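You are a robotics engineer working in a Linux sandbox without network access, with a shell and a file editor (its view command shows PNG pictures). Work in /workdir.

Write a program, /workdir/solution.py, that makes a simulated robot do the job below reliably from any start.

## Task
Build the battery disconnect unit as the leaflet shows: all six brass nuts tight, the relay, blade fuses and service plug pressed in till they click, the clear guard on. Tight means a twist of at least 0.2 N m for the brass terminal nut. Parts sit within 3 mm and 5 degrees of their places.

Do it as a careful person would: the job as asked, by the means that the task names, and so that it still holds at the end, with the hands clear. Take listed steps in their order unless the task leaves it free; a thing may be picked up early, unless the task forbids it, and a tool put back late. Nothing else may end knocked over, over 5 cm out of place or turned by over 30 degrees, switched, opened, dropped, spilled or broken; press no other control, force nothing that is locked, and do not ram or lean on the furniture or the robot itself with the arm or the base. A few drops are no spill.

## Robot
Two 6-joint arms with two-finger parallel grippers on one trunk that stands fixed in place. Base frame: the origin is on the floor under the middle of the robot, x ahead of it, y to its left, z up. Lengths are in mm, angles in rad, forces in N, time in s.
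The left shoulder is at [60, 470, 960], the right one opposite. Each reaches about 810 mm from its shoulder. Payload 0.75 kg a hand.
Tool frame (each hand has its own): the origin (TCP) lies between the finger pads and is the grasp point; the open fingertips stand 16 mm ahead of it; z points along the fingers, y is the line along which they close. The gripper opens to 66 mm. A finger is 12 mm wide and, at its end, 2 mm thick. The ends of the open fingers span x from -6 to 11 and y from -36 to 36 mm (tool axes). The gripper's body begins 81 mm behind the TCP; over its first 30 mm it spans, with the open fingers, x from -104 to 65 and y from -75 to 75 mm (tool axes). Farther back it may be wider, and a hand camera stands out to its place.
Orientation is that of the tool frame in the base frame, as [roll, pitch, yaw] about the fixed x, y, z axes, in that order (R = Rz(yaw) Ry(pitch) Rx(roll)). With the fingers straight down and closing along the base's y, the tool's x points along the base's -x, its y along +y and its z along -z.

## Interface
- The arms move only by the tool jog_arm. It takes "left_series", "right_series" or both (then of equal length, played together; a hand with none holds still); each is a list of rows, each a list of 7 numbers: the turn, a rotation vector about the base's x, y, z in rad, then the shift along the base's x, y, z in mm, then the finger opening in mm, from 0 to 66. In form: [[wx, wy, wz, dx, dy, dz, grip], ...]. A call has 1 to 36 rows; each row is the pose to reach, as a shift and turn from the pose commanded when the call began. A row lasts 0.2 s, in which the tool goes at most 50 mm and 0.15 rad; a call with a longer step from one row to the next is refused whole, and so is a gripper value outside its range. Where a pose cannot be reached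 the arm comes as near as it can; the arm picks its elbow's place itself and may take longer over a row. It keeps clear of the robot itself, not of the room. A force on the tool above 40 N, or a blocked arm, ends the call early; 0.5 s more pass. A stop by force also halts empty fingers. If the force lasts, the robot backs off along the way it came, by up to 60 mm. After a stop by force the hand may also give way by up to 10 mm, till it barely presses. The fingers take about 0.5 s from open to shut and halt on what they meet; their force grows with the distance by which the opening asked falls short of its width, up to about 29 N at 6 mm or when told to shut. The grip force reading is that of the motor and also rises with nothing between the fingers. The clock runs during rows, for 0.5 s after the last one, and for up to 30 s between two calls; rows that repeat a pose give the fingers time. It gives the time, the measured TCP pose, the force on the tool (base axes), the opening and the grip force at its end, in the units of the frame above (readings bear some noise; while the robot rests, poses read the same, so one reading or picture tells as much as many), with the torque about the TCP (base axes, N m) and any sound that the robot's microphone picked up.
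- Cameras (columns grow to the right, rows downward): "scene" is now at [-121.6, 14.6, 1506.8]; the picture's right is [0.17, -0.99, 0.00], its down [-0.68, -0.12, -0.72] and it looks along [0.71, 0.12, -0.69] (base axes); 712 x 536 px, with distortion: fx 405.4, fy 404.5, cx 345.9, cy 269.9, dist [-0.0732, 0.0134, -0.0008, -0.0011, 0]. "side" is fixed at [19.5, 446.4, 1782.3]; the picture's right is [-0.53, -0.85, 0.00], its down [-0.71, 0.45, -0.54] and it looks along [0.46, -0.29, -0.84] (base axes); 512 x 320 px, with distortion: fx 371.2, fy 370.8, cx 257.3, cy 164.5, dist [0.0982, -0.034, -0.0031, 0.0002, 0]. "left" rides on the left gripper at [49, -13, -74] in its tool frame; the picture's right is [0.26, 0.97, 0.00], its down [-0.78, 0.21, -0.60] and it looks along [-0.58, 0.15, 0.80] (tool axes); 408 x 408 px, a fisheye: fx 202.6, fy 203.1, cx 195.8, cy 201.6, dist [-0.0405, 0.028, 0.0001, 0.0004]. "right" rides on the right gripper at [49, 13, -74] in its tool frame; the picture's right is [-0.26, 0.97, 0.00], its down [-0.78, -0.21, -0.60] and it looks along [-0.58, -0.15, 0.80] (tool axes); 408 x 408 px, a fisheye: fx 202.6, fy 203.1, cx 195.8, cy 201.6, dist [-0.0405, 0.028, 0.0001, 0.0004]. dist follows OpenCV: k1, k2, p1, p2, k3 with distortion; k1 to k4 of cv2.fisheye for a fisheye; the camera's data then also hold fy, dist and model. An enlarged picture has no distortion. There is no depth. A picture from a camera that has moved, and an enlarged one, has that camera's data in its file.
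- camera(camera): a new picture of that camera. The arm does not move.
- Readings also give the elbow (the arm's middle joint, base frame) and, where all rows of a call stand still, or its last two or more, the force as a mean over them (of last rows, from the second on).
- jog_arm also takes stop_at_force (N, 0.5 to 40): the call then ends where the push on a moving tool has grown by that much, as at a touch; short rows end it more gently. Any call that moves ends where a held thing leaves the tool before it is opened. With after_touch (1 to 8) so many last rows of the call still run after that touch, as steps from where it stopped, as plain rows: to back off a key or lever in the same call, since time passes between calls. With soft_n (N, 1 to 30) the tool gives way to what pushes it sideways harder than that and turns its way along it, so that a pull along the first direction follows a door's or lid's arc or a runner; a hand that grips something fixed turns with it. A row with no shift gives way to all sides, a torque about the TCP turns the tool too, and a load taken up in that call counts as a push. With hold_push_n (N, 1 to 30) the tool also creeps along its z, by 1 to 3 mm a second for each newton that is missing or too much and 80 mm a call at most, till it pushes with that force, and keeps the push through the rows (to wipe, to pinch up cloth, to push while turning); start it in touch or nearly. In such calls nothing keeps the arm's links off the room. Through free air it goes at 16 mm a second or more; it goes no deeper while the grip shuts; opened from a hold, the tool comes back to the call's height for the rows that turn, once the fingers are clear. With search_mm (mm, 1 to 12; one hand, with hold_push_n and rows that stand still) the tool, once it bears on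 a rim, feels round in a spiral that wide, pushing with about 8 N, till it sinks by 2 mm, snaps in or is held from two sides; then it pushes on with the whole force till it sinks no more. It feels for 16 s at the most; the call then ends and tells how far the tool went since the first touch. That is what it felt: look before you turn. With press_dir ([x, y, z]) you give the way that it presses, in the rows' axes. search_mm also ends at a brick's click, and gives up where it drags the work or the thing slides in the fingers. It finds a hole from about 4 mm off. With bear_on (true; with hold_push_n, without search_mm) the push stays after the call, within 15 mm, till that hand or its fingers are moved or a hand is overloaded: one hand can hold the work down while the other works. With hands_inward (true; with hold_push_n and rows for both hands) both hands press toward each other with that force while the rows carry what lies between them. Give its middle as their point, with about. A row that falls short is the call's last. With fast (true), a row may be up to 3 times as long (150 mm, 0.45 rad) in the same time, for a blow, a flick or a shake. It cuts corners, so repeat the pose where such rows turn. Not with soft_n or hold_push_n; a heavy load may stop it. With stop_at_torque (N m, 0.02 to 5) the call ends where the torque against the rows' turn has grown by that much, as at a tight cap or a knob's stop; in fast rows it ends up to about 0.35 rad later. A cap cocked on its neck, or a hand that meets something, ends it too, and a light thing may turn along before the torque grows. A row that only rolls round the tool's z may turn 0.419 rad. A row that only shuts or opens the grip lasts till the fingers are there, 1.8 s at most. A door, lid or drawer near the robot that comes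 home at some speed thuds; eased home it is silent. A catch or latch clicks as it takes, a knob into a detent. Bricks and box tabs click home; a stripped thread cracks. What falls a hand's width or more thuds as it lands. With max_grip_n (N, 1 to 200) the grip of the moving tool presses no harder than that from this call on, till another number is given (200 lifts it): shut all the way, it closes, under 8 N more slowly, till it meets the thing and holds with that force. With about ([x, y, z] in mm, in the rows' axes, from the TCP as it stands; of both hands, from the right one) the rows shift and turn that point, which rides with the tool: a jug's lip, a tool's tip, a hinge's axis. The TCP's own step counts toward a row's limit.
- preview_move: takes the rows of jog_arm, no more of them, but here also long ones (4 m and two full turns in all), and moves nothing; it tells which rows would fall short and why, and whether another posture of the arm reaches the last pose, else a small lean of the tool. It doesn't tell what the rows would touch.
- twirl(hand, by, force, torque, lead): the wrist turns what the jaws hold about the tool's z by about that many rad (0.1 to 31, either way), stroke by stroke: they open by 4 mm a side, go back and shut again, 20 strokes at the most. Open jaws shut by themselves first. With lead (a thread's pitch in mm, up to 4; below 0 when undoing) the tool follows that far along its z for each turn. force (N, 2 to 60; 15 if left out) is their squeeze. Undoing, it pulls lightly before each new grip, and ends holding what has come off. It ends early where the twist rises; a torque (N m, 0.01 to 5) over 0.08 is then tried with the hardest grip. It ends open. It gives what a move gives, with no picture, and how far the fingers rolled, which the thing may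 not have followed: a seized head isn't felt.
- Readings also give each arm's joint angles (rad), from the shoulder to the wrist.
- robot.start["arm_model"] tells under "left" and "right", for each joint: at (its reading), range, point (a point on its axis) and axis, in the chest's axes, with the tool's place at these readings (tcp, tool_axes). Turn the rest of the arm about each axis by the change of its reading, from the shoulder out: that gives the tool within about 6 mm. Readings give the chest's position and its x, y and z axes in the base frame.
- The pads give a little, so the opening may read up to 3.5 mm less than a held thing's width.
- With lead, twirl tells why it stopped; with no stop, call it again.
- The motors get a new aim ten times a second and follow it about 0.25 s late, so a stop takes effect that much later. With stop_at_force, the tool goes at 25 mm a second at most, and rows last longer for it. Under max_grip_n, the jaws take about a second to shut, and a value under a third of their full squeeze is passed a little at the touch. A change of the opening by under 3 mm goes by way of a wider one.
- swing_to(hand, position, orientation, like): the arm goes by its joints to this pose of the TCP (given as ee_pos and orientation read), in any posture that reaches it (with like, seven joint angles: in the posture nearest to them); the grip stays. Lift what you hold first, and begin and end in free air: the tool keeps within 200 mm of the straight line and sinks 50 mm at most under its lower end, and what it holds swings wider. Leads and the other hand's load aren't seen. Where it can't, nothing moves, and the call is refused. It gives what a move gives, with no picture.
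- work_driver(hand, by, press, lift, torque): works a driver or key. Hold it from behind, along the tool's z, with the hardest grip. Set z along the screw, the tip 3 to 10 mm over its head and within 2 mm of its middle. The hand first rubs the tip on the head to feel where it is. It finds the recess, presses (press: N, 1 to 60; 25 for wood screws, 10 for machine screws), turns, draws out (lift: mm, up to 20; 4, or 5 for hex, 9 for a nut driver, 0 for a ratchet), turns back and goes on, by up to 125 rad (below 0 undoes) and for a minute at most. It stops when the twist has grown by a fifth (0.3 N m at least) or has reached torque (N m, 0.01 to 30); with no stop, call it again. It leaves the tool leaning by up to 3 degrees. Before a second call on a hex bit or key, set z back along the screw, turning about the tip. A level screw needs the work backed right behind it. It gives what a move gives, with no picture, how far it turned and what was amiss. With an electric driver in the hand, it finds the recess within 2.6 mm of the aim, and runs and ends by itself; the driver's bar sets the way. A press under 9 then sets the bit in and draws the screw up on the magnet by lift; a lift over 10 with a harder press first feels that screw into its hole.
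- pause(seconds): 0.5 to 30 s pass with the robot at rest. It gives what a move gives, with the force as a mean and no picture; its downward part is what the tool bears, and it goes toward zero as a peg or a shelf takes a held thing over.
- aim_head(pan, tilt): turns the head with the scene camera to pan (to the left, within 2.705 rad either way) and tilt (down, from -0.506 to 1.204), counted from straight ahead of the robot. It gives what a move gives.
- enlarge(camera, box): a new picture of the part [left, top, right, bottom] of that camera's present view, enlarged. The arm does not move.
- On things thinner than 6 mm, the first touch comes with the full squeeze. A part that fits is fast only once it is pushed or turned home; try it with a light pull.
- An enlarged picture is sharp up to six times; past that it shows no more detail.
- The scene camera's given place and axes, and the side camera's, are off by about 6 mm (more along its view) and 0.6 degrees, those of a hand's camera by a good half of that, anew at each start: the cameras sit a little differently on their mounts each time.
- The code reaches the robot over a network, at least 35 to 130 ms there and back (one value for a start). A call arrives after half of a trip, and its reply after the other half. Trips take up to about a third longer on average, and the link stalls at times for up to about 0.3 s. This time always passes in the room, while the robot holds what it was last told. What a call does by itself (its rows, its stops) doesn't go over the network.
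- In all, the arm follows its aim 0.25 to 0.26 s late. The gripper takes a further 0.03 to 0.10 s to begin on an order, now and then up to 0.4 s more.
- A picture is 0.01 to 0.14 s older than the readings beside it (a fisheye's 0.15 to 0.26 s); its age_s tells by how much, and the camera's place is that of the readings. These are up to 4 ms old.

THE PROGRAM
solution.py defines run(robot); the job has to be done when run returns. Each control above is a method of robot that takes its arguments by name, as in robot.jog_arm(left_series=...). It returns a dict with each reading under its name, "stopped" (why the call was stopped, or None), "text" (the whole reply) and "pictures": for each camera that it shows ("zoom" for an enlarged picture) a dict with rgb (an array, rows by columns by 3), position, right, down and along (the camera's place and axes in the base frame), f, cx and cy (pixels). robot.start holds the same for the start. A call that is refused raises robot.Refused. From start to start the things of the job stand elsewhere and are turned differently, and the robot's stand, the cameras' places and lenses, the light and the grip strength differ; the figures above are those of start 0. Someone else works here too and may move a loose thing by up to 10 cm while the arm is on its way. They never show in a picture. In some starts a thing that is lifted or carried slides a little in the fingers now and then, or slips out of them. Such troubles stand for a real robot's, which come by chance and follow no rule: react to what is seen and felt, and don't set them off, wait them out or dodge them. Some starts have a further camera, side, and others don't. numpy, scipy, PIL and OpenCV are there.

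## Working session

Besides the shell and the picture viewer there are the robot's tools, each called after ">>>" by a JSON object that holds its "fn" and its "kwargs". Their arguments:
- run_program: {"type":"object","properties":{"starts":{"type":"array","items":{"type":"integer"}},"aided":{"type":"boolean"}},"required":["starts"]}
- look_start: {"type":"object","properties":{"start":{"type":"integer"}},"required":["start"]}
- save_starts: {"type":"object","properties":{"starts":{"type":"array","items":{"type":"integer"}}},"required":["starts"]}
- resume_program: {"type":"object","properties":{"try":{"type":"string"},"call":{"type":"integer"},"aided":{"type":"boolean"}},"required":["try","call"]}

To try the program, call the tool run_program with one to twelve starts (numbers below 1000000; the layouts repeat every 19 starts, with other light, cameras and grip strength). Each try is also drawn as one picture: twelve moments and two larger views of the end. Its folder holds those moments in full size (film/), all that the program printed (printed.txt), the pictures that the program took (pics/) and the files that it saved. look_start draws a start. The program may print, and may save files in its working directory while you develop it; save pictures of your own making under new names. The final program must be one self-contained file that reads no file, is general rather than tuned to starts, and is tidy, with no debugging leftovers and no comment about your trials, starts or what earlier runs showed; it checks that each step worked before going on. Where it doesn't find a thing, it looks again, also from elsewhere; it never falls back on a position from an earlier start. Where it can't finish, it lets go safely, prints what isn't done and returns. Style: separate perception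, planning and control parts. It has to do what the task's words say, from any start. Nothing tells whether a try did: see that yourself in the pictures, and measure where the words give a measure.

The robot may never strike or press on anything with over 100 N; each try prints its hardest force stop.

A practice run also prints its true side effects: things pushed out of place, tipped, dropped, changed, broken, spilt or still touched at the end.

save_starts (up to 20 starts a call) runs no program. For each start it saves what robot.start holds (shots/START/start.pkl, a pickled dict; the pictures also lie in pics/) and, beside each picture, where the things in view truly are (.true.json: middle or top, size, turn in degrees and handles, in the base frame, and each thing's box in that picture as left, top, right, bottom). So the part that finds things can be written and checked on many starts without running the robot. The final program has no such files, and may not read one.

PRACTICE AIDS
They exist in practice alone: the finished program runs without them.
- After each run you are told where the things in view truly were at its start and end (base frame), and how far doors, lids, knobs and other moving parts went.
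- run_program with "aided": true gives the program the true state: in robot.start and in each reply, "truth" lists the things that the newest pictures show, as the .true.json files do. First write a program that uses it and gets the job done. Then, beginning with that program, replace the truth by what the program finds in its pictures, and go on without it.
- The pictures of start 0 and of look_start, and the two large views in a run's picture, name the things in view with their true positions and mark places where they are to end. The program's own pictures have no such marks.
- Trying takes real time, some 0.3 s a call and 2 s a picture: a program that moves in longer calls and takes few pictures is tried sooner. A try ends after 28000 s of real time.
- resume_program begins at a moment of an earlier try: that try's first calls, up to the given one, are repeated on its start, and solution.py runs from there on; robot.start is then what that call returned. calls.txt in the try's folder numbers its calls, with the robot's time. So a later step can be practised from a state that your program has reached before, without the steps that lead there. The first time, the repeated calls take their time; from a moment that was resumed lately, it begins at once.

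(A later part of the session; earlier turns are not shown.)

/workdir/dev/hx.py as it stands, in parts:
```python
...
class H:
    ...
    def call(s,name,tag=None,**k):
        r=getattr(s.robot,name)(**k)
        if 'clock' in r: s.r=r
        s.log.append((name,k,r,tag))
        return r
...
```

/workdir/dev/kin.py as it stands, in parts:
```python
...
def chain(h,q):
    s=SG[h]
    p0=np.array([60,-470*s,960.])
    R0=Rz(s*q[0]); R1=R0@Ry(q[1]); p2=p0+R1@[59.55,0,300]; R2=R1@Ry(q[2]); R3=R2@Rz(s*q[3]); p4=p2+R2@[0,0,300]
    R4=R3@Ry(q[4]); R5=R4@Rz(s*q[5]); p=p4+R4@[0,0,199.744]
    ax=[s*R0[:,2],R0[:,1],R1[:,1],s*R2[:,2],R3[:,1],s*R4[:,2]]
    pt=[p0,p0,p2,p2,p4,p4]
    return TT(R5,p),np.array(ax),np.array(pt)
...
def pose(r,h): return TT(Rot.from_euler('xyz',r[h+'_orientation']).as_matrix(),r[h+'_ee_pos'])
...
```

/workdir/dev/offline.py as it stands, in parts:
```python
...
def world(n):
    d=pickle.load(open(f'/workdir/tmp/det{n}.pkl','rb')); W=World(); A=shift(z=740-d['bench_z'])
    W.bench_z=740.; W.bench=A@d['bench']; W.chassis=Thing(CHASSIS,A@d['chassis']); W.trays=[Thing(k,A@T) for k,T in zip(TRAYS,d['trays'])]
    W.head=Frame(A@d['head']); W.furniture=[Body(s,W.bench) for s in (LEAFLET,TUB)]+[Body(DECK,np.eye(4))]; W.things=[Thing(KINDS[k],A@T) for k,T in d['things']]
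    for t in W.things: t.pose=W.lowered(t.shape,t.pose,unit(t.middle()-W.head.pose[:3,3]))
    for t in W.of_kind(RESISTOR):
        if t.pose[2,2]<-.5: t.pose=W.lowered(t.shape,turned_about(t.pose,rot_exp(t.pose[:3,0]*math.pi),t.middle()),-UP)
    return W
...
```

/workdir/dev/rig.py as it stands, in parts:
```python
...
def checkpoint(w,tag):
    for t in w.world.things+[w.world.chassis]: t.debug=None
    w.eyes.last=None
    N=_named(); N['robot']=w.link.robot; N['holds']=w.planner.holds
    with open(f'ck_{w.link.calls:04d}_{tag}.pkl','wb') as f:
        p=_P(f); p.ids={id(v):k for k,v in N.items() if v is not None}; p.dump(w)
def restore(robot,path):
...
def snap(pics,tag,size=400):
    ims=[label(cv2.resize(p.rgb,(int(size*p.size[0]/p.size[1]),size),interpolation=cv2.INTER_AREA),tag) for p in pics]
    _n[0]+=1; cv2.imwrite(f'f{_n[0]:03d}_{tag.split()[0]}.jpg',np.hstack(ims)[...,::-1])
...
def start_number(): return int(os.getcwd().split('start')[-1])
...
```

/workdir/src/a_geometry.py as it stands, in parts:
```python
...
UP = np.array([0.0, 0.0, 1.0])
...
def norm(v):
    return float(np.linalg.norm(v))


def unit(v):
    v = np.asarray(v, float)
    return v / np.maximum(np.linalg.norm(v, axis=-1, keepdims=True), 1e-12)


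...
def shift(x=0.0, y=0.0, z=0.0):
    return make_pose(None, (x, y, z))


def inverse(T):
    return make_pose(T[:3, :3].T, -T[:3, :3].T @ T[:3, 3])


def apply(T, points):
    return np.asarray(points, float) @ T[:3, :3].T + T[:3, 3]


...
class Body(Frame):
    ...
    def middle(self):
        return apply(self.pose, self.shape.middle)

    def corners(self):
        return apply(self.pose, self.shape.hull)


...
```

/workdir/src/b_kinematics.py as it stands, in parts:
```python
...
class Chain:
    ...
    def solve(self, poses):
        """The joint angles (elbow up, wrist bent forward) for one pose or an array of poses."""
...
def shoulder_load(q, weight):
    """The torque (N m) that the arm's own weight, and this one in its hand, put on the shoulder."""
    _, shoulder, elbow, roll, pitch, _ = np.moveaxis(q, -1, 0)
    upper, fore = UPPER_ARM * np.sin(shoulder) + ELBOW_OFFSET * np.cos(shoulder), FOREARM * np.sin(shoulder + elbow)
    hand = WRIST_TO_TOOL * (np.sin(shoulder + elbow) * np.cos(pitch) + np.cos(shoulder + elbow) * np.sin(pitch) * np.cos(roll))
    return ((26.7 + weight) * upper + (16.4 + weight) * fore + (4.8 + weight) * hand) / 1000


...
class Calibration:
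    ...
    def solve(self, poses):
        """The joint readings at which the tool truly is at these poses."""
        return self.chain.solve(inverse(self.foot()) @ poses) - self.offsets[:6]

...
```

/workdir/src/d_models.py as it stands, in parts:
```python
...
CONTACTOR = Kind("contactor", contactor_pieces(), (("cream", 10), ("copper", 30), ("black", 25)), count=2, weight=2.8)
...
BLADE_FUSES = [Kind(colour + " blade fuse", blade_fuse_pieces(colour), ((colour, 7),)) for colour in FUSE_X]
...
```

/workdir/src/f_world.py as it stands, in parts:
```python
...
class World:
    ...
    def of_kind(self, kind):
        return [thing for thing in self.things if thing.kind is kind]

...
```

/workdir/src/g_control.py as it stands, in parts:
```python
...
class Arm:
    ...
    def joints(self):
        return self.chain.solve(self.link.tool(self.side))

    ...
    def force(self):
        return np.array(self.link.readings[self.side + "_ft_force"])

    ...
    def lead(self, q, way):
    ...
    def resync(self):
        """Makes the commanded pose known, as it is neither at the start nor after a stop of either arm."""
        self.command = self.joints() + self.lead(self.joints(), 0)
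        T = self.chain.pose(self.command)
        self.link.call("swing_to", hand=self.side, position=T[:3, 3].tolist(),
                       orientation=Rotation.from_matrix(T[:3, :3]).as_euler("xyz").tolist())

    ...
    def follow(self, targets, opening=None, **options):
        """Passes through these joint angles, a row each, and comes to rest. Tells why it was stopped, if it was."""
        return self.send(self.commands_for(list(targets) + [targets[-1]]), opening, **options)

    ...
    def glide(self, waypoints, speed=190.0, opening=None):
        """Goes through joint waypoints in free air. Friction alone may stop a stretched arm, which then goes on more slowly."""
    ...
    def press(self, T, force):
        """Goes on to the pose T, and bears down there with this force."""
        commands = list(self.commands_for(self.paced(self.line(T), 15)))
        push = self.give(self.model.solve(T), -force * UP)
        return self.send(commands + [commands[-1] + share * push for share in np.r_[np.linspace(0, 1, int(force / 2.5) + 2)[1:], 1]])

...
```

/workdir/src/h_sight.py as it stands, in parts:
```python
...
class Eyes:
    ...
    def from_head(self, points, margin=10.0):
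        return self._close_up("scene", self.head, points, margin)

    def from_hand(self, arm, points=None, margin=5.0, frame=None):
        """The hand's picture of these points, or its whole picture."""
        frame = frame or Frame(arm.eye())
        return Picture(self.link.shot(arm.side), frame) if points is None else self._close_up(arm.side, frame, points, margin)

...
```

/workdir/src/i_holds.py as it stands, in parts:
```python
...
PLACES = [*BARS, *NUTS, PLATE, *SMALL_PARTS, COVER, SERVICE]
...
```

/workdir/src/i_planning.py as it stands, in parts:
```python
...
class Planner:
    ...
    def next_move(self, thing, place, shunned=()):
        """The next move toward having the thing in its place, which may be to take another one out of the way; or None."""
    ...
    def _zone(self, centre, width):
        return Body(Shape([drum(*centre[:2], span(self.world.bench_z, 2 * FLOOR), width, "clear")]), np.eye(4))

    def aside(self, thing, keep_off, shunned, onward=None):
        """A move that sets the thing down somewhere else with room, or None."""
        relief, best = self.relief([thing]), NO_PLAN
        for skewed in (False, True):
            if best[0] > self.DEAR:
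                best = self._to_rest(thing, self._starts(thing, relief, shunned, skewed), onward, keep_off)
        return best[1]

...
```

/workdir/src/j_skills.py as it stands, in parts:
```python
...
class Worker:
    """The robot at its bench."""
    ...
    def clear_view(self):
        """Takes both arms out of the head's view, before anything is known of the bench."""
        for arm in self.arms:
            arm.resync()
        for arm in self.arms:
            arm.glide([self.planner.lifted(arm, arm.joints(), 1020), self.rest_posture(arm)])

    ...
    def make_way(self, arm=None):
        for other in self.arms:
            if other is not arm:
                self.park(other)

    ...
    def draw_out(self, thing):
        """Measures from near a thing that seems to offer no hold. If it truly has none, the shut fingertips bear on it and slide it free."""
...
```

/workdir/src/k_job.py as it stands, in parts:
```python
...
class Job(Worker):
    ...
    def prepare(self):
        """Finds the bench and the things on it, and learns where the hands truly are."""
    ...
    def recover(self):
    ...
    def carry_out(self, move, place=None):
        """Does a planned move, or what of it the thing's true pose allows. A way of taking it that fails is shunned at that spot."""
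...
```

```bash
cd /workdir; cat > solution.py <<'E'
import sys; sys.path.insert(0,'/workdir/dev')
from rig import *
import traceback
class Done(Exception): pass
def step(arm,d,n=1,tag=''):
    q=arm.joints(); T=arm.pose(); d=np.array(d,float); stop=arm.follow(np.linspace(q,q+d,n+1)[1:])
    print(tag,1e3*d[[1,2,4]],n,'->',1e3*(arm.joints()-q)[[1,2,4]],'q',arm.joints()[[1,2,4]],'d',(arm.pose()-T)[:3,3],'F',arm.force(),'%.0f'%norm(arm.force()),'STOP' if stop else '')
    return stop
def swing(arm,q):
    c=q+arm.lead(q,np.sign(q-arm.joints())); T=arm.chain.pose(c); t=arm.link.readings['clock']; P=arm.pose()
    r=arm.link.call('swing_to',hand=arm.side,position=T[:3,3].tolist(),orientation=Rotation.from_matrix(T[:3,:3]).as_euler('xyz').tolist())
    arm.command=c; print('swing',q,'->',arm.joints(),(arm.pose()-P)[:3,3],arm.force(),r['stopped'],'%.1f s'%(r['clock']-t))
    if r['stopped']:
        for a in arm.link.arms: a.resync()
def air(w):
    w.clear_view(); a=w.arms[1]
    def out(q2):
        a.glide([np.array([0,0.6,1.2,0,0.6,0])],100); a.glide([np.array([0,0.6+(1.2-q2)*.45,q2,0,0.6,0])],30); print('out',a.joints(),a.force())
    out(0.8)
    for k in range(3): step(a,(0,-.01,0,0,0,0),2,'sh up')
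    for k in range(6): step(a,(0,0,.004,0,0,0),1,'el +')
    for k in range(4): step(a,(0,0,0,0,.004,0),1,'wr +')
    for k in range(4): step(a,(0,0,0,0,-.004,0),1,'wr -')
    for k in range(6): step(a,(0,.004,0,0,0,0),1,'sh +')
    for k in range(6): step(a,(0,-.004,-.004,0,0,0),1,'both -')
    for k in range(6): step(a,(0,.004,.004,0,0,0),1,'both +')
    out(0.65); swing(a,a.joints()+(0,-.05,.1,0,-.05,0)); swing(a,a.joints()+(0,-.2,.4,0,-.05,0))
    out(0.65); step(a,(0,-.1,-.01,0,.1,0),5,'up'); step(a,(0,.03,.03,0,0,0),3,'flip'); step(a,(0,.01,.3,0,-.1,0),12,'bend')
    out(0.75); step(a,(0,-.045,.1,0,-.055,0),16,'in wr-')
    out(0.75); step(a,(0,0,0,0,.01,0),1,'wr+'); step(a,(0,-.045,.1,0,.01,0),16,'in wr+')
def far(w,n):
    w.prepare(); checkpoint(w,'cal'); c=max(w.world.of_kind(CONTACTOR),key=lambda c:c.pose[0,3])
    def lift(arm):
        if arm.held.thing.kind is not CONTACTOR or arm.joints()[2]>1.15: return Worker.lift(w,arm)
        checkpoint(w,'gripped'); print('gripped',arm.joints(),arm.force(),shoulder_load(arm.joints(),2.8))
        if n==122:
            step(arm,(0,0,0,0,.008,0),1,'wr+')
            for k in range(5): step(arm,(0,-.035,.06,0,.004,0),12,'in wr+')
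        if n==8:
            for k in range(4): swing(arm,arm.model.solve(shift(*15*unit((arm.chain.shoulder-arm.pose()[:3,3])*(1,1,0))+4*UP)@arm.pose()))
        if n==27:
            for k in range(3): step(arm,(0,-.02,0,0,.01,0),3,'sh up')
            for k in range(2): step(arm,(0,-.06,0,0,.03,0),5,'sh up')
            if arm.pose()[2,3]>860: step(arm,(0,.02,.02,0,0,0),3,'flip'); step(arm,(0,.005,.15,0,-.05,0),10,'bend')
        snap([w.eyes.from_hand(arm),w.eyes.from_head(arm.held.thing.corners(),80)],'far')
        raise Done()
    w.lift=lift
    for _ in range(6):
        try:
            c=max(w.world.of_kind(CONTACTOR),key=lambda c:c.pose[0,3]); m=w.planner.next_move(c,PLACES[0]); w.carry_out(m,PLACES[0])
        except Trouble as t:
            print('Trouble',t); w.lost+=[t.thing] if isinstance(t,Lost) else []; w.recover()
def green(w,n):
    w.prepare(); checkpoint(w,'cal'); W=w.world
    t=W.of_kind(BLADE_FUSES[1])[0]; place=[p for p in PLACES if p.kind is t.kind][0]
    c=min(W.of_kind(CONTACTOR),key=lambda c:norm(c.middle()-t.middle()))
    for _ in range(3):
        if norm(c.middle()-t.middle())<170: w.carry_out(w.planner.aside(c,[w.planner._zone(t.middle(),400)],[]))
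    w.make_way(); checkpoint(w,'moved'); print('near',[(o.kind.name,apply(inverse(W.bench),o.middle())) for o in W.things if norm(o.middle()-t.middle())<220])
    real=w.planner.drag
    def drag(thing):
        keep=W.things; W.things=[thing]
        try: return real(thing)
        finally: W.things=keep
    w.planner.drag=drag; a=w.arms[1]; press,back=a.press,w.back_off
    def look(tag): snap([w.eyes.from_hand(a,t.corners(),40),w.eyes.from_head(t.corners(),40)],tag)
    def p(*x): r=press(*x); look('pressed'); return r
    def b(*x,**k): look('dragged'); return back(*x,**k)
    a.press=p; w.back_off=b
    try: w.draw_out(t)
    finally: print(apply(inverse(W.bench),t.middle())); look('end')
def run(robot):
    n=start_number(); w=Job(robot)
    try:
        air(w) if n==0 else far(w,n) if n%19==8 else green(w,n)
    except Done: pass
    except Exception: traceback.print_exc(file=sys.stdout)
    print('\n'*3+' '*2500)
E
sed -i "s/    w.eyes.last=None/    w.eyes.last=None; mine={k:w.__dict__.pop(k) for k in ('lift','back_off') if k in w.__dict__}/; s/p.dump(w)$/p.dump(w)\n    w.__dict__.update(mine)/" dev/rig.py; grep -n "def checkpoint" -A8 dev/rig.py
```

```text
23:def checkpoint(w,tag):
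24-    for t in w.world.things+[w.world.chassis]: t.debug=None
25-    w.eyes.last=None; mine={k:w.__dict__.pop(k) for k in ('lift','back_off') if k in w.__dict__}
26-    N=_named(); N['robot']=w.link.robot; N['holds']=w.planner.holds
27-    with open(f'ck_{w.link.calls:04d}_{tag}.pkl','wb') as f:
28-        p=_P(f); p.ids={id(v):k for k,v in N.items() if v is not None}; p.dump(w)
29-    w.__dict__.update(mine)
30-def restore(robot,path):
31-    w=_restore(robot,path)
```

>>> {"fn": "run_program", "kwargs": {"starts": [0,122,8,27,130,35]}}

```text
start 0: the program ran to its end; ended at 97 s after 57 calls; force stops 0; side effects: none; picture: runs/050_start0/film.png
truly, at the start (base frame, mm): disconnect unit chassis middle [588.0, 76.0, 778.0], turned -88.0 degrees; contactor middle [703.0, -162.0, 773.0], turned -90.0 degrees; contactor middle [703.0, -298.0, 773.0], turned -90.0 degrees; main fuse middle [566.0, -408.0, 753.0], turned 20.0 degrees; current sensor middle [628.0, -298.0, 768.0], turned -90.0 degrees; barrier plate middle [569.0, 380.0, 780.0], turned -90.0 degrees; precharge resistor middle [428.0, -198.0, 757.0], turned -83.0 degrees; clear touch guard middle [676.0, 380.0, 795.0], turned -90.0 degrees; brass terminal nut middle [553.0, 530.0, 751.0], turned -11.0 degrees; brass terminal nut middle [473.0, 260.0, 756.0], turned 155.0 degrees; brass terminal nut middle [412.0, 151.0, 748.0], turned -79.0 degrees; brass terminal nut middle [466.0, 530.0, 749.0], turned -82.0 degrees; brass terminal nut middle [398.0, 313.0, 748.0], turned 39.0 degrees; brass terminal nut middle [417.0, 553.0, 748.0], turned -175.0 degrees; precharge relay middle [764.0, -340.0, 758.0], turned -170.0 degrees; yellow blade fuse middle [421.0, -279.0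, 752.0], turned 0.0 degrees
truly, at the end (base frame, mm): disconnect unit chassis middle [588.0, 76.0, 778.0], turned -88.0 degrees; contactor middle [703.0, -162.0, 773.0], turned -90.0 degrees; contactor middle [703.0, -298.0, 773.0], turned -90.0 degrees; main fuse middle [566.0, -408.0, 753.0], turned 20.0 degrees; current sensor middle [628.0, -298.0, 768.0], turned -90.0 degrees; barrier plate middle [569.0, 380.0, 780.0], turned -90.0 degrees; precharge resistor middle [428.0, -198.0, 757.0], turned -83.0 degrees; clear touch guard middle [676.0, 380.0, 795.0], turned -90.0 degrees; brass terminal nut middle [553.0, 530.0, 751.0], turned -11.0 degrees; brass terminal nut middle [473.0, 260.0, 756.0], turned 155.0 degrees; brass terminal nut middle [412.0, 151.0, 748.0], turned -79.0 degrees; brass terminal nut middle [466.0, 530.0, 749.0], turned -82.0 degrees; brass terminal nut middle [398.0, 313.0, 748.0], turned 39.0 degrees; brass terminal nut middle [417.0, 553.0, 748.0], turned -175.0 degrees; precharge relay middle [764.0, -340.0, 758.0], turned -170.0 degrees; yellow blade fuse middle [421.0, -279.0, 752.0], turned 0.0 degrees

start 122: the program ran to its end; ended at 424 s after 207 calls; force stops 1, the hardest at 40 N; side effects: none; picture: runs/050_start122/film.png
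truly, at the start (base frame, mm): disconnect unit chassis middle [577.0, 18.0, 778.0], turned -90.0 degrees; contactor middle [703.0, -212.0, 773.0], turned -90.0 degrees; contactor middle [768.0, -358.0, 770.0], turned -167.0 degrees; main fuse middle [558.0, -452.0, 753.0], turned -165.0 degrees; current sensor middle [628.0, -348.0, 768.0], turned -90.0 degrees; barrier plate middle [569.0, 330.0, 780.0], turned -90.0 degrees; precharge resistor middle [611.0, -208.0, 757.0], turned 141.0 degrees; clear touch guard middle [736.0, 348.0, 795.0], turned 169.0 degrees; brass terminal nut middle [406.0, 255.0, 748.0], turned 142.0 degrees; brass terminal nut middle [397.0, 132.0, 748.0], turned -120.0 degrees; brass terminal nut middle [522.0, 293.0, 756.0], turned 22.0 degrees; brass terminal nut middle [470.0, 194.0, 756.0], turned 19.0 degrees; brass terminal nut middle [424.0, 46.0, 748.0], turned -113.0 degrees; brass terminal nut middle [516.0, 484.0, 752.0], turned 7.0 degrees; precharge relay middle [510.0, -337.0, 766.0], turned 170.0 degrees; yellow blade fuse middle [465.0, -323.0, 752.0], turned -8.0 degrees
truly, at the end (base frame, mm): disconnect unit chassis middle [577.0, 18.0, 778.0], turned -90.0 degrees; contactor middle [588.0, -515.0, 765.0], turned 149.0 degrees; contactor middle [768.0, -358.0, 770.0], turned -167.0 degrees; main fuse middle [558.0, -452.0, 753.0], turned -165.0 degrees; current sensor middle [628.0, -348.0, 768.0], turned -90.0 degrees; barrier plate middle [569.0, 330.0, 780.0], turned -90.0 degrees; precharge resistor middle [611.0, -208.0, 757.0], turned 141.0 degrees; clear touch guard middle [736.0, 348.0, 795.0], turned 169.0 degrees; brass terminal nut middle [406.0, 255.0, 748.0], turned 142.0 degrees; brass terminal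 nut middle [397.0, 132.0, 748.0], turned -120.0 degrees; brass terminal nut middle [522.0, 293.0, 756.0], turned 22.0 degrees; brass terminal nut middle [470.0, 194.0, 756.0], turned 19.0 degrees; brass terminal nut middle [424.0, 46.0, 748.0], turned -113.0 degrees; brass terminal nut middle [516.0, 484.0, 752.0], turned 7.0 degrees; precharge relay middle [511.0, -337.0, 766.0], turned 168.0 degrees; yellow blade fuse middle [465.0, -323.0, 752.0], turned -8.0 degrees

start 8: the program ran to its end; ended at 142 s after 83 calls; force stops 0; side effects: du contactor is still touched; picture: runs/050_start8/film.png
truly, at the start (base frame, mm): disconnect unit chassis middle [577.0, 18.0, 778.0], turned -90.0 degrees; contactor middle [703.0, -212.0, 773.0], turned -90.0 degrees; contactor middle [768.0, -358.0, 770.0], turned -167.0 degrees; main fuse middle [558.0, -452.0, 753.0], turned -165.0 degrees; current sensor middle [628.0, -348.0, 768.0], turned -90.0 degrees; barrier plate middle [569.0, 330.0, 780.0], turned -90.0 degrees; precharge resistor middle [611.0, -208.0, 757.0], turned 141.0 degrees; clear touch guard middle [736.0, 348.0, 795.0], turned 169.0 degrees; brass terminal nut middle [406.0, 255.0, 748.0], turned 142.0 degrees; brass terminal nut middle [397.0, 132.0, 748.0], turned -120.0 degrees; brass terminal nut middle [522.0, 293.0, 756.0], turned 22.0 degrees; brass terminal nut middle [470.0, 194.0, 756.0], turned 19.0 degrees; brass terminal nut middle [424.0, 46.0, 748.0], turned -113.0 degrees; brass terminal nut middle [516.0, 484.0, 752.0], turned 7.0 degrees; precharge relay middle [510.0, -337.0, 766.0], turned 170.0 degrees; yellow blade fuse middle [465.0, -323.0, 752.0], turned -8.0 degrees
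truly, at the end (base frame, mm): disconnect unit chassis middle [577.0, 18.0, 778.0], turned -90.0 degrees; contactor middle [703.0, -212.0, 773.0], turned -90.0 degrees; contactor middle [712.0, -367.0, 776.0], turned -170.0 degrees; main fuse middle [558.0, -452.0, 753.0], turned -165.0 degrees; current sensor middle [628.0, -348.0, 768.0], turned -90.0 degrees; barrier plate middle [569.0, 330.0, 780.0], turned -90.0 degrees; precharge resistor middle [611.0, -208.0, 757.0], turned 141.0 degrees; clear touch guard middle [736.0, 348.0, 795.0], turned 169.0 degrees; brass terminal nut middle [406.0, 255.0, 748.0], turned 142.0 degrees; brass terminal nut middle [397.0, 132.0, 748.0], turned -120.0 degrees; brass terminal nut middle [522.0, 293.0, 756.0], turned 22.0 degrees; brass terminal nut middle [470.0, 194.0, 756.0], turned 19.0 degrees; brass terminal nut middle [424.0, 46.0, 748.0], turned -113.0 degrees; brass terminal nut middle [516.0, 484.0, 752.0], turned 7.0 degrees; precharge relay middle [511.0, -337.0, 766.0], turned 167.0 degrees; yellow blade fuse middle [465.0, -323.0, 752.0], turned -8.0 degrees

start 27: the program ran to its end; ended at 311 s after 211 calls; force stops 0; side effects: none; picture: runs/050_start27/film.png
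truly, at the start (base frame, mm): disconnect unit chassis middle [577.0, 18.0, 778.0], turned -90.0 degrees; contactor middle [703.0, -212.0, 773.0], turned -90.0 degrees; contactor middle [768.0, -358.0, 770.0], turned -167.0 degrees; main fuse middle [558.0, -452.0, 753.0], turned -165.0 degrees; current sensor middle [628.0, -348.0, 768.0], turned -90.0 degrees; barrier plate middle [569.0, 330.0, 780.0], turned -90.0 degrees; precharge resistor middle [611.0, -208.0, 757.0], turned 141.0 degrees; clear touch guard middle [736.0, 348.0, 795.0], turned 169.0 degrees; brass terminal nut middle [406.0, 255.0, 748.0], turned 142.0 degrees; brass terminal nut middle [397.0, 132.0, 748.0], turned -120.0 degrees; brass terminal nut middle [522.0, 293.0, 756.0], turned 22.0 degrees; brass terminal nut middle [470.0, 194.0, 756.0], turned 19.0 degrees; brass terminal nut middle [424.0, 46.0, 748.0], turned -113.0 degrees; brass terminal nut middle [516.0, 484.0, 752.0], turned 7.0 degrees; precharge relay middle [510.0, -337.0, 766.0], turned 170.0 degrees; yellow blade fuse middle [465.0, -323.0, 752.0], turned -8.0 degrees
truly, at the end (base frame, mm): disconnect unit chassis middle [577.0, 18.0, 778.0], turned -90.0 degrees; contactor middle [467.0, -516.0, 765.0], turned -1.0 degrees; contactor middle [768.0, -358.0, 770.0], turned -167.0 degrees; main fuse middle [558.0, -452.0, 753.0], turned -165.0 degrees; current sensor middle [628.0, -348.0, 768.0], turned -90.0 degrees; barrier plate middle [569.0, 330.0, 780.0], turned -90.0 degrees; precharge resistor middle [611.0, -208.0, 757.0], turned 141.0 degrees; clear touch guard middle [736.0, 348.0, 795.0], turned 169.0 degrees; brass terminal nut middle [406.0, 255.0, 748.0], turned 142.0 degrees; brass terminal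 nut middle [397.0, 132.0, 748.0], turned -120.0 degrees; brass terminal nut middle [522.0, 293.0, 756.0], turned 22.0 degrees; brass terminal nut middle [470.0, 194.0, 756.0], turned 19.0 degrees; brass terminal nut middle [424.0, 46.0, 748.0], turned -113.0 degrees; brass terminal nut middle [516.0, 484.0, 752.0], turned 7.0 degrees; precharge relay middle [511.0, -336.0, 766.0], turned 158.0 degrees; yellow blade fuse middle [465.0, -323.0, 752.0], turned -8.0 degrees

start 130: the program ran to its end; ended at 182 s after 114 calls; force stops 0; side effects: none; picture: runs/050_start130/film.png
truly, at the start (base frame, mm): disconnect unit chassis middle [503.0, 75.0, 778.0], turned -90.0 degrees; contactor middle [698.0, -263.0, 765.0], turned -35.0 degrees; contactor middle [368.0, -428.0, 765.0], turned 18.0 degrees; main fuse middle [574.0, -253.0, 761.0], turned 91.0 degrees; current sensor middle [528.0, -298.0, 768.0], turned -90.0 degrees; barrier plate middle [469.0, 380.0, 780.0], turned -90.0 degrees; precharge resistor middle [366.0, -189.0, 757.0], turned -45.0 degrees; clear touch guard middle [576.0, 380.0, 795.0], turned -90.0 degrees; brass terminal nut middle [353.0, 401.0, 756.0], turned -140.0 degrees; brass terminal nut middle [355.0, 191.0, 748.0], turned 30.0 degrees; brass terminal nut middle [391.0, 582.0, 748.0], turned 109.0 degrees; brass terminal nut middle [304.0, 308.0, 748.0], turned 46.0 degrees; brass terminal nut middle [426.0, 243.0, 756.0], turned 139.0 degrees; brass terminal nut middle [298.0, 154.0, 748.0], turned 46.0 degrees; precharge relay middle [561.0, -392.0, 758.0], turned 29.0 degrees; yellow blade fuse middle [403.0, -319.0, 759.0], turned 158.0 degrees
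truly, at the end (base frame, mm): disconnect unit chassis middle [503.0, 75.0, 778.0], turned -90.0 degrees; contactor middle [689.0, -422.0, 765.0], turned -44.0 degrees; contactor middle [368.0, -428.0, 765.0], turned 18.0 degrees; main fuse middle [566.0, -253.0, 761.0], turned 92.0 degrees; current sensor middle [528.0, -298.0, 768.0], turned -90.0 degrees; barrier plate middle [469.0, 380.0, 780.0], turned -90.0 degrees; precharge resistor middle [366.0, -189.0, 757.0], turned -45.0 degrees; clear touch guard middle [576.0, 380.0, 795.0], turned -90.0 degrees; brass terminal nut middle [353.0, 401.0, 756.0], turned -140.0 degrees; brass terminal nut middle [355.0, 191.0, 748.0], turned 30.0 degrees; brass terminal nut middle [391.0, 582.0, 748.0], turned 109.0 degrees; brass terminal nut middle [304.0, 308.0, 748.0], turned 46.0 degrees; brass terminal nut middle [426.0, 243.0, 756.0], turned 139.0 degrees; brass terminal nut middle [298.0, 154.0, 748.0], turned 46.0 degrees; precharge relay middle [561.0, -392.0, 758.0], turned 29.0 degrees; yellow blade fuse middle [403.0, -319.0, 759.0], turned 158.0 degrees

start 35: the program ran to its end; ended at 172 s after 114 calls; force stops 0; side effects: none; picture: runs/050_start35/film.png
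truly, at the start (base frame, mm): disconnect unit chassis middle [503.0, 75.0, 778.0], turned -90.0 degrees; contactor middle [698.0, -263.0, 765.0], turned -35.0 degrees; contactor middle [368.0, -428.0, 765.0], turned 18.0 degrees; main fuse middle [574.0, -253.0, 761.0], turned 91.0 degrees; current sensor middle [528.0, -298.0, 768.0], turned -90.0 degrees; barrier plate middle [469.0, 380.0, 780.0], turned -90.0 degrees; precharge resistor middle [366.0, -189.0, 757.0], turned -45.0 degrees; clear touch guard middle [576.0, 380.0, 795.0], turned -90.0 degrees; brass terminal nut middle [353.0, 401.0, 756.0], turned -140.0 degrees; brass terminal nut middle [355.0, 191.0, 748.0], turned 30.0 degrees; brass terminal nut middle [391.0, 582.0, 748.0], turned 109.0 degrees; brass terminal nut middle [304.0, 308.0, 748.0], turned 46.0 degrees; brass terminal nut middle [426.0, 243.0, 756.0], turned 139.0 degrees; brass terminal nut middle [298.0, 154.0, 748.0], turned 46.0 degrees; precharge relay middle [561.0, -392.0, 758.0], turned 29.0 degrees; yellow blade fuse middle [403.0, -319.0, 759.0], turned 158.0 degrees
truly, at the end (base frame, mm): disconnect unit chassis middle [503.0, 75.0, 778.0], turned -90.0 degrees; contactor middle [689.0, -422.0, 765.0], turned -44.0 degrees; contactor middle [368.0, -428.0, 765.0], turned 18.0 degrees; main fuse middle [566.0, -253.0, 761.0], turned 91.0 degrees; current sensor middle [528.0, -298.0, 768.0], turned -90.0 degrees; barrier plate middle [469.0, 380.0, 780.0], turned -90.0 degrees; precharge resistor middle [366.0, -189.0, 757.0], turned -45.0 degrees; clear touch guard middle [576.0, 380.0, 795.0], turned -90.0 degrees; brass terminal nut middle [353.0, 401.0, 756.0], turned -140.0 degrees; brass terminal nut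 middle [355.0, 191.0, 748.0], turned 30.0 degrees; brass terminal nut middle [391.0, 582.0, 748.0], turned 109.0 degrees; brass terminal nut middle [304.0, 308.0, 748.0], turned 46.0 degrees; brass terminal nut middle [426.0, 243.0, 756.0], turned 139.0 degrees; brass terminal nut middle [298.0, 154.0, 748.0], turned 46.0 degrees; precharge relay middle [561.0, -392.0, 758.0], turned 29.0 degrees; yellow blade fuse middle [403.0, -319.0, 759.0], turned 158.0 degrees
```

```bash
cd /workdir; for s in 0 8 122 27 130 35; do echo "=== $s"; grep -v '^\s*$' runs/050_start$s/printed.txt | grep -v "miss glide travel\|calibrated" | cut -c1-200 | tail -58; done
```

```text
=== 0
   miss glide clear_view [-2.8  -1.6  -0.4  -0.09  0.29  0.15] q [-0.59 -0.33  2.05  0.    1.42 -0.59] dq [ 0.28 -7.26  7.54 -1.48  4.76  3.08] way [-1. -1.  1.  1. -1. -1.] F [13.1  6.5  5.4]
out [ 0.    0.78  0.8  -0.    0.6   0.  ] [-26.9  -0.3  -3.2]
sh up [-10.   0.   0.] 2 -> [-4.92 -8.71 -4.36] q [0.77 0.8  0.6 ] d [1.2 0.4 8.3] F [15.2 -0.2 -3.3] 16 
sh up [-10.   0.   0.] 2 -> [ -0.46 -14.51   2.97] q [0.77 0.78 0.6 ] d [1.2 0.3 6.6] F [ 0.9 -0.3 -8.2] 8 
sh up [-10.   0.   0.] 2 -> [ -6.1  -13.41   4.52] q [0.77 0.77 0.6 ] d [ 0.4 -0.1  9.9] F [29.1  0.3  2.5] 29 
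el + [0. 4. 0.] 1 -> [-2.5   6.59 -4.06] q [0.76 0.77 0.6 ] d [-0.4  1.1 -0.6] F [30.5 -0.6  3.1] 31 
el + [0. 4. 0.] 1 -> [-1.82  5.11 -2.27] q [0.76 0.78 0.6 ] d [-0.4  0.6 -0.7] F [23.7 -0.3  3.7] 24 
el + [0. 4. 0.] 1 -> [-0.55  0.35  0.21] q [0.76 0.78 0.6 ] d [-0.1  0.1  0.2] F [24.7 -0.1  2.8] 25 
el + [0. 4. 0.] 1 -> [1.2  5.66 1.15] q [0.76 0.78 0.6 ] d [-0.6  0.3 -3.7] F [33.5 -0.8  4.7] 34 
el + [0. 4. 0.] 1 -> [-2.89  9.63 -3.67] q [0.76 0.79 0.59] d [-0.8 -0.1 -1.8] F [30.3 -0.3  2.8] 30 
el + [0. 4. 0.] 1 -> [-0.39  3.62  1.76] q [0.76 0.8  0.6 ] d [-0.6 -0.2 -1.7] F [32.1 -1.2  4.2] 32 
wr + [0. 0. 4.] 1 -> [ 0.71 -1.7  12.03] q [0.76 0.8  0.61] d [-1.1 -0.1 -1.7] F [10.4 -1.4 -4.4] 11 
wr + [0. 0. 4.] 1 -> [-1.8   3.92  5.8 ] q [0.76 0.8  0.61] d [-1.2 -0.3 -1.5] F [12.6 -0.6 -2.9] 13 
wr + [0. 0. 4.] 1 -> [ 0.17 -1.56 10.39] q [0.76 0.8  0.62] d [-1.   0.  -1.1] F [13.2  0.1 -2.6] 13 
wr + [0. 0. 4.] 1 -> [-0.52  0.17  7.39] q [0.76 0.8  0.63] d [-0.9 -0.3 -0.9] F [17.  -0.4 -1.7] 17 
wr - [ 0.  0. -4.] 1 -> [-0.65  0.41 -0.76] q [0.76 0.8  0.63] d [0.  0.1 0.4] F [18.6  0.4 -0.6] 19 
wr - [ 0.  0. -4.] 1 -> [-1.79  3.13 -2.32] q [0.76 0.8  0.63] d [-0.2  0.1  0.2] F [33.6 -0.3  4. ] 34 
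wr - [ 0.  0. -4.] 1 -> [-1.    3.42 -0.42] q [0.75 0.81 0.63] d [-0.4 -0.1 -0.8] F [34.   0.1  4.2] 34 
wr - [ 0.  0. -4.] 1 -> [-0.05  4.43 -4.36] q [0.75 0.81 0.62] d [ 0.   0.2 -1.3] F [34.3 -1.   4.6] 35 
sh + [4. 0. 0.] 1 -> [6.45 2.96 4.7 ] q [0.76 0.81 0.63] d [-0.5  0.3 -6.7] F [-28.2   0.7  -6.2] 29 
sh + [4. 0. 0.] 1 -> [-0.35  3.56 -1.23] q [0.76 0.82 0.63] d [-0.3 -0.2 -1.2] F [ 2.8 -0.8  5.2] 6 
sh + [4. 0. 0.] 1 -> [ 1.42  5.66 -0.12] q [0.76 0.82 0.63] d [-0.6  0.1 -3.6] F [-1.9  1.   4.9] 5 
sh + [4. 0. 0.] 1 -> [ 2.02  2.21 -2.29] q [0.76 0.82 0.63] d [ 0.1  0.2 -2.1] F [-0.4  1.   4.7] 5 
sh + [4. 0. 0.] 1 -> [3.35 3.46 0.22] q [0.77 0.83 0.63] d [-0.3 -0.2 -4. ] F [-5.4  0.3  2.9] 6 
sh + [4. 0. 0.] 1 -> [-0.26  4.29 -3.02] q [0.77 0.83 0.62] d [-0.2  0.1 -1.3] F [ 1.2 -0.5  4.7] 5 
both - [-4. -4.  0.] 1 -> [-4.26 -5.06  0.36] q [0.76 0.83 0.62] d [ 0.4 -0.2  5.3] F [ 1.  -0.2 -8.6] 9 
both - [-4. -4.  0.] 1 -> [-5.21 -1.15  1.42] q [0.76 0.83 0.62] d [-0.3  0.1  4. ] F [ 9.4 -1.1 -4.1] 10 
both - [-4. -4.  0.] 1 -> [-3.84 -9.15  4.03] q [0.75 0.82 0.63] d [ 0.4 -0.1  6.3] F [14.6 -0.8 -3.5] 15 
both - [-4. -4.  0.] 1 -> [-6.32 -0.83 -0.93] q [0.75 0.82 0.63] d [-0.2  0.2  5. ] F [ 3.8  0.3 -7. ] 8 
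both - [-4. -4.  0.] 1 -> [-9.8  -2.09 -3.95] q [0.74 0.81 0.62] d [-0.   0.2  8.6] F [24.6  0.4  1.6] 25 
both - [-4. -4.  0.] 1 -> [-5.17 -3.57  0.68] q [0.73 0.81 0.62] d [-0.1  0.1  5.2] F [ 9.7 -1.1 -4.3] 11 
both + [4. 4. 0.] 1 -> [  3.8   15.36 -11.19] q [0.74 0.83 0.61] d [-0.1  0.3 -8. ] F [ 3.  -0.1  5.6] 6 
both + [4. 4. 0.] 1 -> [ 5.13 11.75 -7.79] q [0.74 0.84 0.61] d [-0.1 -0.1 -7.8] F [-0.1 -0.6  4.4] 4 
both + [4. 4. 0.] 1 -> [ 2.72 11.7  -6.41] q [0.74 0.85 0.6 ] d [-0.5  0.1 -6.3] F [3.2 0.7 5.9] 7 
both + [4. 4. 0.] 1 -> [ 6.5   5.07 -1.58] q [0.75 0.85 0.6 ] d [-0.1  0.  -6.7] F [-3.8 -0.2  3.8] 5 
both + [4. 4. 0.] 1 -> [11.92  0.69  1.34] q [0.76 0.86 0.6 ] d [ 0.3  0.1 -9. ] F [-20.6  -0.4  -1.4] 21 
both + [4. 4. 0.] 1 -> [ 8.71  4.72 -3.44] q [0.77 0.86 0.6 ] d [ 0.1 -0.1 -7.8] F [-11.9  -1.4   0.2] 12 
out [-0.    0.84  0.67  0.    0.59 -0.01] [-29.7  -0.5  -4.6]
swing [-0.    0.79  0.77  0.    0.54 -0.01] -> [-0.    0.79  0.76  0.    0.55 -0.01] [-7.5 -0.1 -3.8] [34.7  0.1  4.5] None 1.0 s
swing [-0.    0.59  1.16  0.    0.5  -0.01] -> [-0.    0.6   1.16  0.01  0.51 -0.01] [-60.    0.6 -38.2] [25.7 -0.1  0.6] None 1.2 s
out [ 0.    0.85  0.65 -0.01  0.6   0.01] [-32.6  -0.9  -6.5]
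up [-100.  -10.  100.] 5 -> [-100.2   -11.64  106.75] q [0.75 0.64 0.71] d [-20.5   2.3  59.8] F [ 8.5  0.6 -6. ] 10 
flip [30. 30.  0.] 3 -> [22.5  50.93 -5.48] q [0.77 0.69 0.7 ] d [  0.    0.6 -38.9] F [ 3.8 -0.6  6.2] 7 
bend [  10.  300. -100.] 12 -> [ 13.18 296.33 -96.47] q [0.78 0.99 0.61] d [ -29.2    2.1 -128.2] F [ 5.5 -1.   5.1] 8 
   miss glide out [-0.04  1.6   2.79  0.05 -0.46  0.04] q [-0.    0.81  0.74  0.    0.61 -0.  ] dq [ 2.47 -5.69  5.78 -1.67 -8.18  3.08] way [-1.  1. -1.  1.  1. -1.] F [-27.   -1.1  -3.7]
out [-0.    0.81  0.74  0.    0.61 -0.  ] [-27.   -1.1  -3.7]
in wr- [-45. 100. -55.] 16 -> [-45.42 104.4  -51.97] q [0.76 0.85 0.56] d [-8.7 -0.2 -7.3] F [33.6  0.5  2.8] 34 
out [-0.    0.8   0.75 -0.01  0.61  0.01] [-5.4  0.7  2.1]
wr+ [ 0.  0. 10.] 1 -> [ 0.51 -1.22 15.69] q [0.8  0.75 0.63] d [-1.6 -0.5 -2.4] F [-28.3   0.1  -5.9] 29 
in wr+ [-45. 100.  10.] 16 -> [-45.96 104.53  10.42] q [0.76 0.85 0.64] d [-16.2  -1.5 -17. ] F [12.5  0.3 -4.8] 13 
=== 8
   miss glide clear_view [-3.2   0.5  -0.1   0.09  0.52 -0.09] q [-0.58 -0.34  2.05  0.01  1.42 -0.58] dq [-3.67 -3.55  3.33 -6.35  6.85 -4.33] way [-1. -1.  1.  1. -1. -1.] F [13.4  6.5  5.7]
   miss glide clear_view [-2.1  -0.8  -2.   -0.09  0.23 -0.09] q [-0.58 -0.34  2.05  0.    1.43 -0.59] dq [-4.43 -1.81  8.27 -3.57 -4.   -2.34] way [-1. -1.  1.  1. -1. -1.] F [11.9 -6.5  4.4]
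[75 134s c30 f1] take contactor right off 3.4 0.4 tilt 53 up 0.0
   at grasp [-0.44  0.37 -0.54 -0.36  0.13  0.04] width 42.6 41.4 32.6
gripped [ 0.09  1.04  1.04  0.96  0.26 -0.85] [-13.7  -1.3   8.9] 14.71765204411329
swing [ 0.09  0.97  1.16  1.12  0.23 -1.02] -> [ 0.09  0.97  1.15  1.13  0.23 -1.04] [-13.18  -3.21   5.84] [ 18.9   0.1 -16.7] None 0.9 s
swing [ 0.09  0.92  1.26  1.29  0.22 -1.21] -> [ 0.09  0.92  1.25  1.26  0.21 -1.18] [-14.83  -2.78   1.85] [ 18.7   1.  -18.5] None 0.9 s
swing [ 0.09  0.87  1.35  1.42  0.21 -1.34] -> [ 0.09  0.88  1.34  1.39  0.2  -1.32] [-14.82  -2.51   0.28] [ 17.7   1.2 -17.1] None 0.9 s
swing [ 0.09  0.83  1.43  1.55  0.2  -1.48] -> [ 0.09  0.83  1.43  1.56  0.2  -1.5 ] [-14.93  -3.06   0.17] [ 17.9   1.6 -18. ] None 0.9 s
=== 122
Trouble the contactor is not where it was
   miss glide back_off [ 0.69 -0.06  4.58  0.1  -0.38 -0.01] q [ 0.06  0.75  1.45  1.3   0.23 -1.24] dq [-0.48 -7.47  0.62  1.41  0.98 -0.55] way [-1. -1.  1.  1.  1. -1.] F [ 16.9   2.4 -11.2]
   chassis q 0.61 [ 0.02  0.07 -0.  ]
Trouble the contactor is not where it was
   miss glide back_off [ 1.04 -0.08  4.08  0.08 -0.51 -0.09] q [ 0.05  0.75  1.46  1.34  0.23 -1.28] dq [  0.    -5.89   0.76  14.55  -1.57 -13.37] way [-1. -1.  1.  1.  1. -1.] F [ 16.6   1.7 -11.7]
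   chassis q 0.61 [ 0. -0. -0.]
[129 192s c63 f7] take contactor right off 0.5 1.5 tilt 63 up 0.0
   at grasp [ 0.16 -0.43  0.32 -0.13 -0.2  -0.13] width 47.4 41.4 25.3
[132 200s c63 f7] test lift 13.94 [-1.81  0.43  9.34] [ 17.3   5.1 -17.3]
   miss glide back_off [ 0.56  0.11  5.78  0.68 -0.54 -0.04] q [ 0.27  0.9   1.3   1.68  0.39 -2.41] dq [ -1.52  -8.58   5.19  23.62   7.04 -18.55] way [ 1. -1.  1. -1. -1.  1.] F [ 15.9   3.1 -16.8]
   held q 0.61 [  3.42   6.03   3.61 -15.4    1.72   0.54]
   ! 136 jog_arm None stopped in row 5 (right hand): the force on the tool passed its limit at 40 N (the readings are from after the stop); the commanded pose is now the measured one
   held q 0.63 [ -4.25  -2.71   7.73  -0.4  -12.27  -5.34]
   miss glide back_off [ 0.86 -0.42  3.16 -0.22 -0.31  0.2 ] q [ 0.29  0.89  1.17 -0.93  1.14  1.81] dq [ 0.03 -5.6   2.54 -6.55 -1.11  0.51] way [ 1. -1.  1.  1.  1.  1.] F [21.3  5.4 -8.5]
   left q 0.56 [ 0.22 -0.3  -0.66 -1.55 -0.06 -0.93]
[163 349s c73 f11] take contactor right off 0.6 2.3 tilt 15 up 0.0
   at grasp [ 0.71  0.72  0.53 -0.12 -0.21  0.02] width 41.8 41.4 24.5
   held q 0.37 [-0.59  0.8  -0.04 -1.    0.03 -0.2 ]
   held q 0.46 [ 0.02 -1.08  0.25  1.18  0.58  0.49]
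   left q 0.47 [ 0.24  0.16  0.34  0.44 -1.14  0.19]
[178 376s c86 f15] take contactor right off 2.0 0.3 tilt 1 up 0.0
   at grasp [-0.18 -0.07  0.16 -0.35 -0.14  0.35] width 41.8 41.4 25.3
   held q 0.41 [ 0.68  0.24 -2.31 -0.08  0.2   0.46]
   held q 0.53 [-0.59 -0.02  0.55 -0.1  -0.65 -0.3 ]
   left q 0.50 [-0.23  0.13  0.32 -0.61 -0.28  0.22]
[194 404s c97 f19] take contactor right off 0.2 0.6 tilt 1 up 0.0
   at grasp [-0.12 -0.83  0.88  0.23  0.01  0.  ] width 41.5 41.4 25.2
   held q 0.52 [-0.24  0.26  0.23 -0.3  -0.04  0.08]
   held q 0.46 [ 0.59  0.83 -0.41 -1.1   0.77  0.22]
   left q 0.49 [-0.99  0.04  0.17 -0.08  0.28  0.1 ]
=== 27
Trouble the contactor is not where it was
   miss glide back_off [ 0.43 -1.08  3.54 -0.06  0.05 -0.22] q [ 0.05  0.75  1.46  1.38  0.24 -1.32] dq [ -0.87  -6.74  -1.8  -32.73  -1.06  35.11] way [-1. -1.  1.  1.  1. -1.] F [ 17.5   2.5 -11.3]
   chassis q 0.60 [-0.05  0.09 -0.01]
Trouble the contactor is not where it was
   miss glide back_off [ 0.27 -0.31  5.01 -0.06 -0.04 -0.1 ] q [ 0.05  0.76  1.46  1.39  0.23 -1.33] dq [  0.16  -9.87  -0.59 -35.09  -0.47  36.71] way [-1. -1.  1.  1.  1. -1.] F [ 16.5   1.  -12.2]
   chassis q 0.60 [-0.    0.01  0.  ]
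[135 181s c58 f7] take contactor right off 0.5 0.7 tilt 63 up 0.0
   at grasp [ 0.21 -0.75 -0.48 -0.17 -0.26  0.24] width 46.5 41.4 32.7
[138 188s c58 f7] test lift 14.00 [-2.29  1.79  9.16] [ 19.    6.  -19.4]
Trouble the contactor slipped from the right hand
   miss glide back_off [-0.17 -0.22  4.87  0.34 -0.14  0.04] q [ 0.23  0.77  1.47  1.76  0.45 -2.51] dq [-1.54 -9.35  3.03 -3.82  4.29  7.43] way [-1. -1.  1.  1.  1. -1.] F [ 18.2   5.1 -10.3]
   chassis q 0.60 [-0. -0. -0.]
[165 218s c74 f10] take contactor right off 0.5 0.4 tilt 62 up 0.0
   at grasp [ 0.53 -0.23 -0.8  -0.12 -0.09  0.15] width 47.1 41.4 32.8
[168 225s c74 f10] test lift 13.99 [-2.35  2.11  8.48] [ 20.5   5.9 -18.5]
[169 229s c74 f10] drawn [-16.9   -6.65   8.04] [ 19.5   6.6 -13.4]
   miss glide back_off [ 0.58  1.01  4.56  0.49 -0.58 -0.13] q [ 0.26  0.86  1.4   1.87  0.38 -2.55] dq [  1.35  -6.16   3.65  25.84   3.7  -21.07] way [-1. -1.  1. -1. -1.  1.] F [ 19.3   5.2 -17.2]
   held q 0.61 [  2.01   4.92   6.34 -14.94  -2.15  -1.14]
   held q 0.59 [-0.49 -2.98  2.95  0.1  -4.34 -5.19]
   miss glide set_down [-2.4  -0.71 -2.43 -0.41  0.35  0.03] q [ 0.25  0.96  1.19 -1.06  1.07  1.91] dq [ 1.07  1.23  9.69 -6.57  1.35  5.13] way [-1.  1. -1. -1. -1.  1.] F [-18.8  -3.9   5.4]
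   left q 0.57 [ 0.26 -1.21 -1.06 -1.53  0.05 -2.15]
[183 267s c85 f14] take contactor right off 1.2 2.6 tilt 15 up 0.0
   at grasp [ 0.5  -0.65  1.18  0.07 -0.28  0.13] width 41.6 41.4 32.5
   held q 0.37 [ 0.    2.08 -0.39 -2.47  0.38 -0.78]
   held q 0.45 [-0.1  -1.89  0.4   2.11  0.08  0.91]
   left q 0.46 [-0.25  0.28  0.08  0.34 -0.51  0.16]
[198 294s c97 f18] take contactor right off 1.4 0.5 tilt 2 up 0.0
   at grasp [-0.42 -1.63  0.28 -0.31  0.03 -0.11] width 41.3 41.4 33.0
   held q 0.43 [-0.06  0.49 -1.45 -0.49 -0.35 -0.34]
   held q 0.52 [-0.57 -0.08  0.49 -0.06 -0.66 -0.54]
   left q 0.50 [-0.17 -0.09  0.35 -0.77 -0.32 -0.05]
=== 130
[83 139s c26 f1] take contactor right off 2.8 0.5 tilt 53 up 0.0
   at grasp [-0.86  0.51 -0.35  0.1   0.07 -0.14] width 41.7 41.4 21.9
[86 146s c26 f1] test lift 14.22 [-0.07 -0.77 12.4 ] [ 20.2  10.2 -15.9]
   miss glide back_off [ 1.39  0.7   2.93  0.1  -0.39  0.15] q [ 0.47  0.94  1.11 -1.07  0.67  1.53] dq [-0.25 -2.17 -2.94 -3.91 -2.28  1.39] way [-1. -1.  1.  1.  1. -1.] F [ 12.4   6.9 -14.7]
   held q 0.52 [ 0.19 -0.29 -0.98  0.13 -0.11  0.17]
   held q 0.53 [-0.11  0.05 -0.41 -0.16 -0.28 -0.1 ]
   miss glide set_down [-1.86 -2.1  -3.07 -0.07  0.4  -0.27] q [ 0.23  0.88  1.4  -1.39  0.55  1.84] dq [-2.2   2.43  4.32  2.1   1.51 -0.1 ] way [ 1.  1. -1. -1. -1.  1.] F [-16.   -4.4   7. ]
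   left q 0.49 [ 0.89 -0.43 -1.1   0.49 -0.92  0.07]
near [('current sensor', array([376.96,  48.25,  19.2 ])), ('main fuse', array([328.07,  85.86,  21.29])), ('green blade fuse', array([226.1 , 200.76,   3.94]))]
[99 169s c27 f5] drag green blade fuse right [ -8.68 -49.24   0.  ] tilt 50 [ 0.37  1.1   0.99  1.02  0.38 -1.  ]
   pressed [ 0.86  2.   -0.81] [ 7.7  2.4 10.5]
   dragged [-12.2  -47.9   -7.52] [17.  10.9 -4.8]
   left q 0.12 [-12.83 -15.51   2.71  -0.18  -3.84  -0.27]
[288.78 175.98   6.51]
Traceback (most recent call last):
  File "solution.py", line 75, in run
    air(w) if n==0 else far(w,n) if n%19==8 else green(w,n)
                                                 ~~~~~^^^^^
  File "solution.py", line 70, in green
    try: w.draw_out(t)
         ~~~~~~~~~~^^^
  File "/workdir/src/j_skills.py", line 167, in draw_out
    raise Lost(thing, "did not follow the fingers")
g_control.Lost: the green blade fuse did not follow the fingers
=== 35
[83 131s c28 f1] take contactor right off 1.2 0.2 tilt 53 up 0.0
   at grasp [-0.28  0.24 -1.19 -0.07  0.03 -0.07] width 41.5 41.4 32.7
[86 138s c28 f1] test lift 14.18 [-0.58 -0.48 12.61] [ 21.6  10.9 -16.1]
   held q 0.48 [-0.72 -0.08  0.96  0.04 -0.54  0.84]
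   held q 0.49 [-0.02  0.01  0.31 -0.32  0.15 -0.27]
   miss glide set_down [-1.84 -1.17 -2.09 -0.06  0.36 -0.1 ] q [ 0.23  0.88  1.4  -1.4   0.54  1.84] dq [-1.11  0.07  5.56  1.86  0.32 -1.33] way [ 1.  1. -1. -1. -1.  1.] F [-12.9  -2.6   6.7]
   left q 0.50 [-0.79  0.85 -0.02  0.33 -0.4   0.15]
near [('current sensor', array([376.87,  48.34,  19.29])), ('main fuse', array([328.04,  85.78,  21.27])), ('green blade fuse', array([226.06, 200.69,   3.98]))]
[99 160s c30 f5] drag green blade fuse right [ -8.68 -49.24   0.  ] tilt 50 [ 0.36  1.11  0.97  1.02  0.4  -1.01]
   pressed [ 0.88  0.5  -0.68] [ 8.3  2.3 10.4]
   dragged [-12.3  -49.96  -7.59] [15.6  9.8 -5.3]
   left q 0.01 [ 1.42  0.7   3.11 -0.19  3.49 -0.15]
[274.78 190.88   8.52]
Traceback (most recent call last):
  File "solution.py", line 75, in run
    air(w) if n==0 else far(w,n) if n%19==8 else green(w,n)
                                                 ~~~~~^^^^^
  File "solution.py", line 70, in green
    try: w.draw_out(t)
         ~~~~~~~~~~^^^
  File "/workdir/src/j_skills.py", line 167, in draw_out
    raise Lost(thing, "did not follow the fingers")
g_control.Lost: the green blade fuse did not follow the fingers
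```

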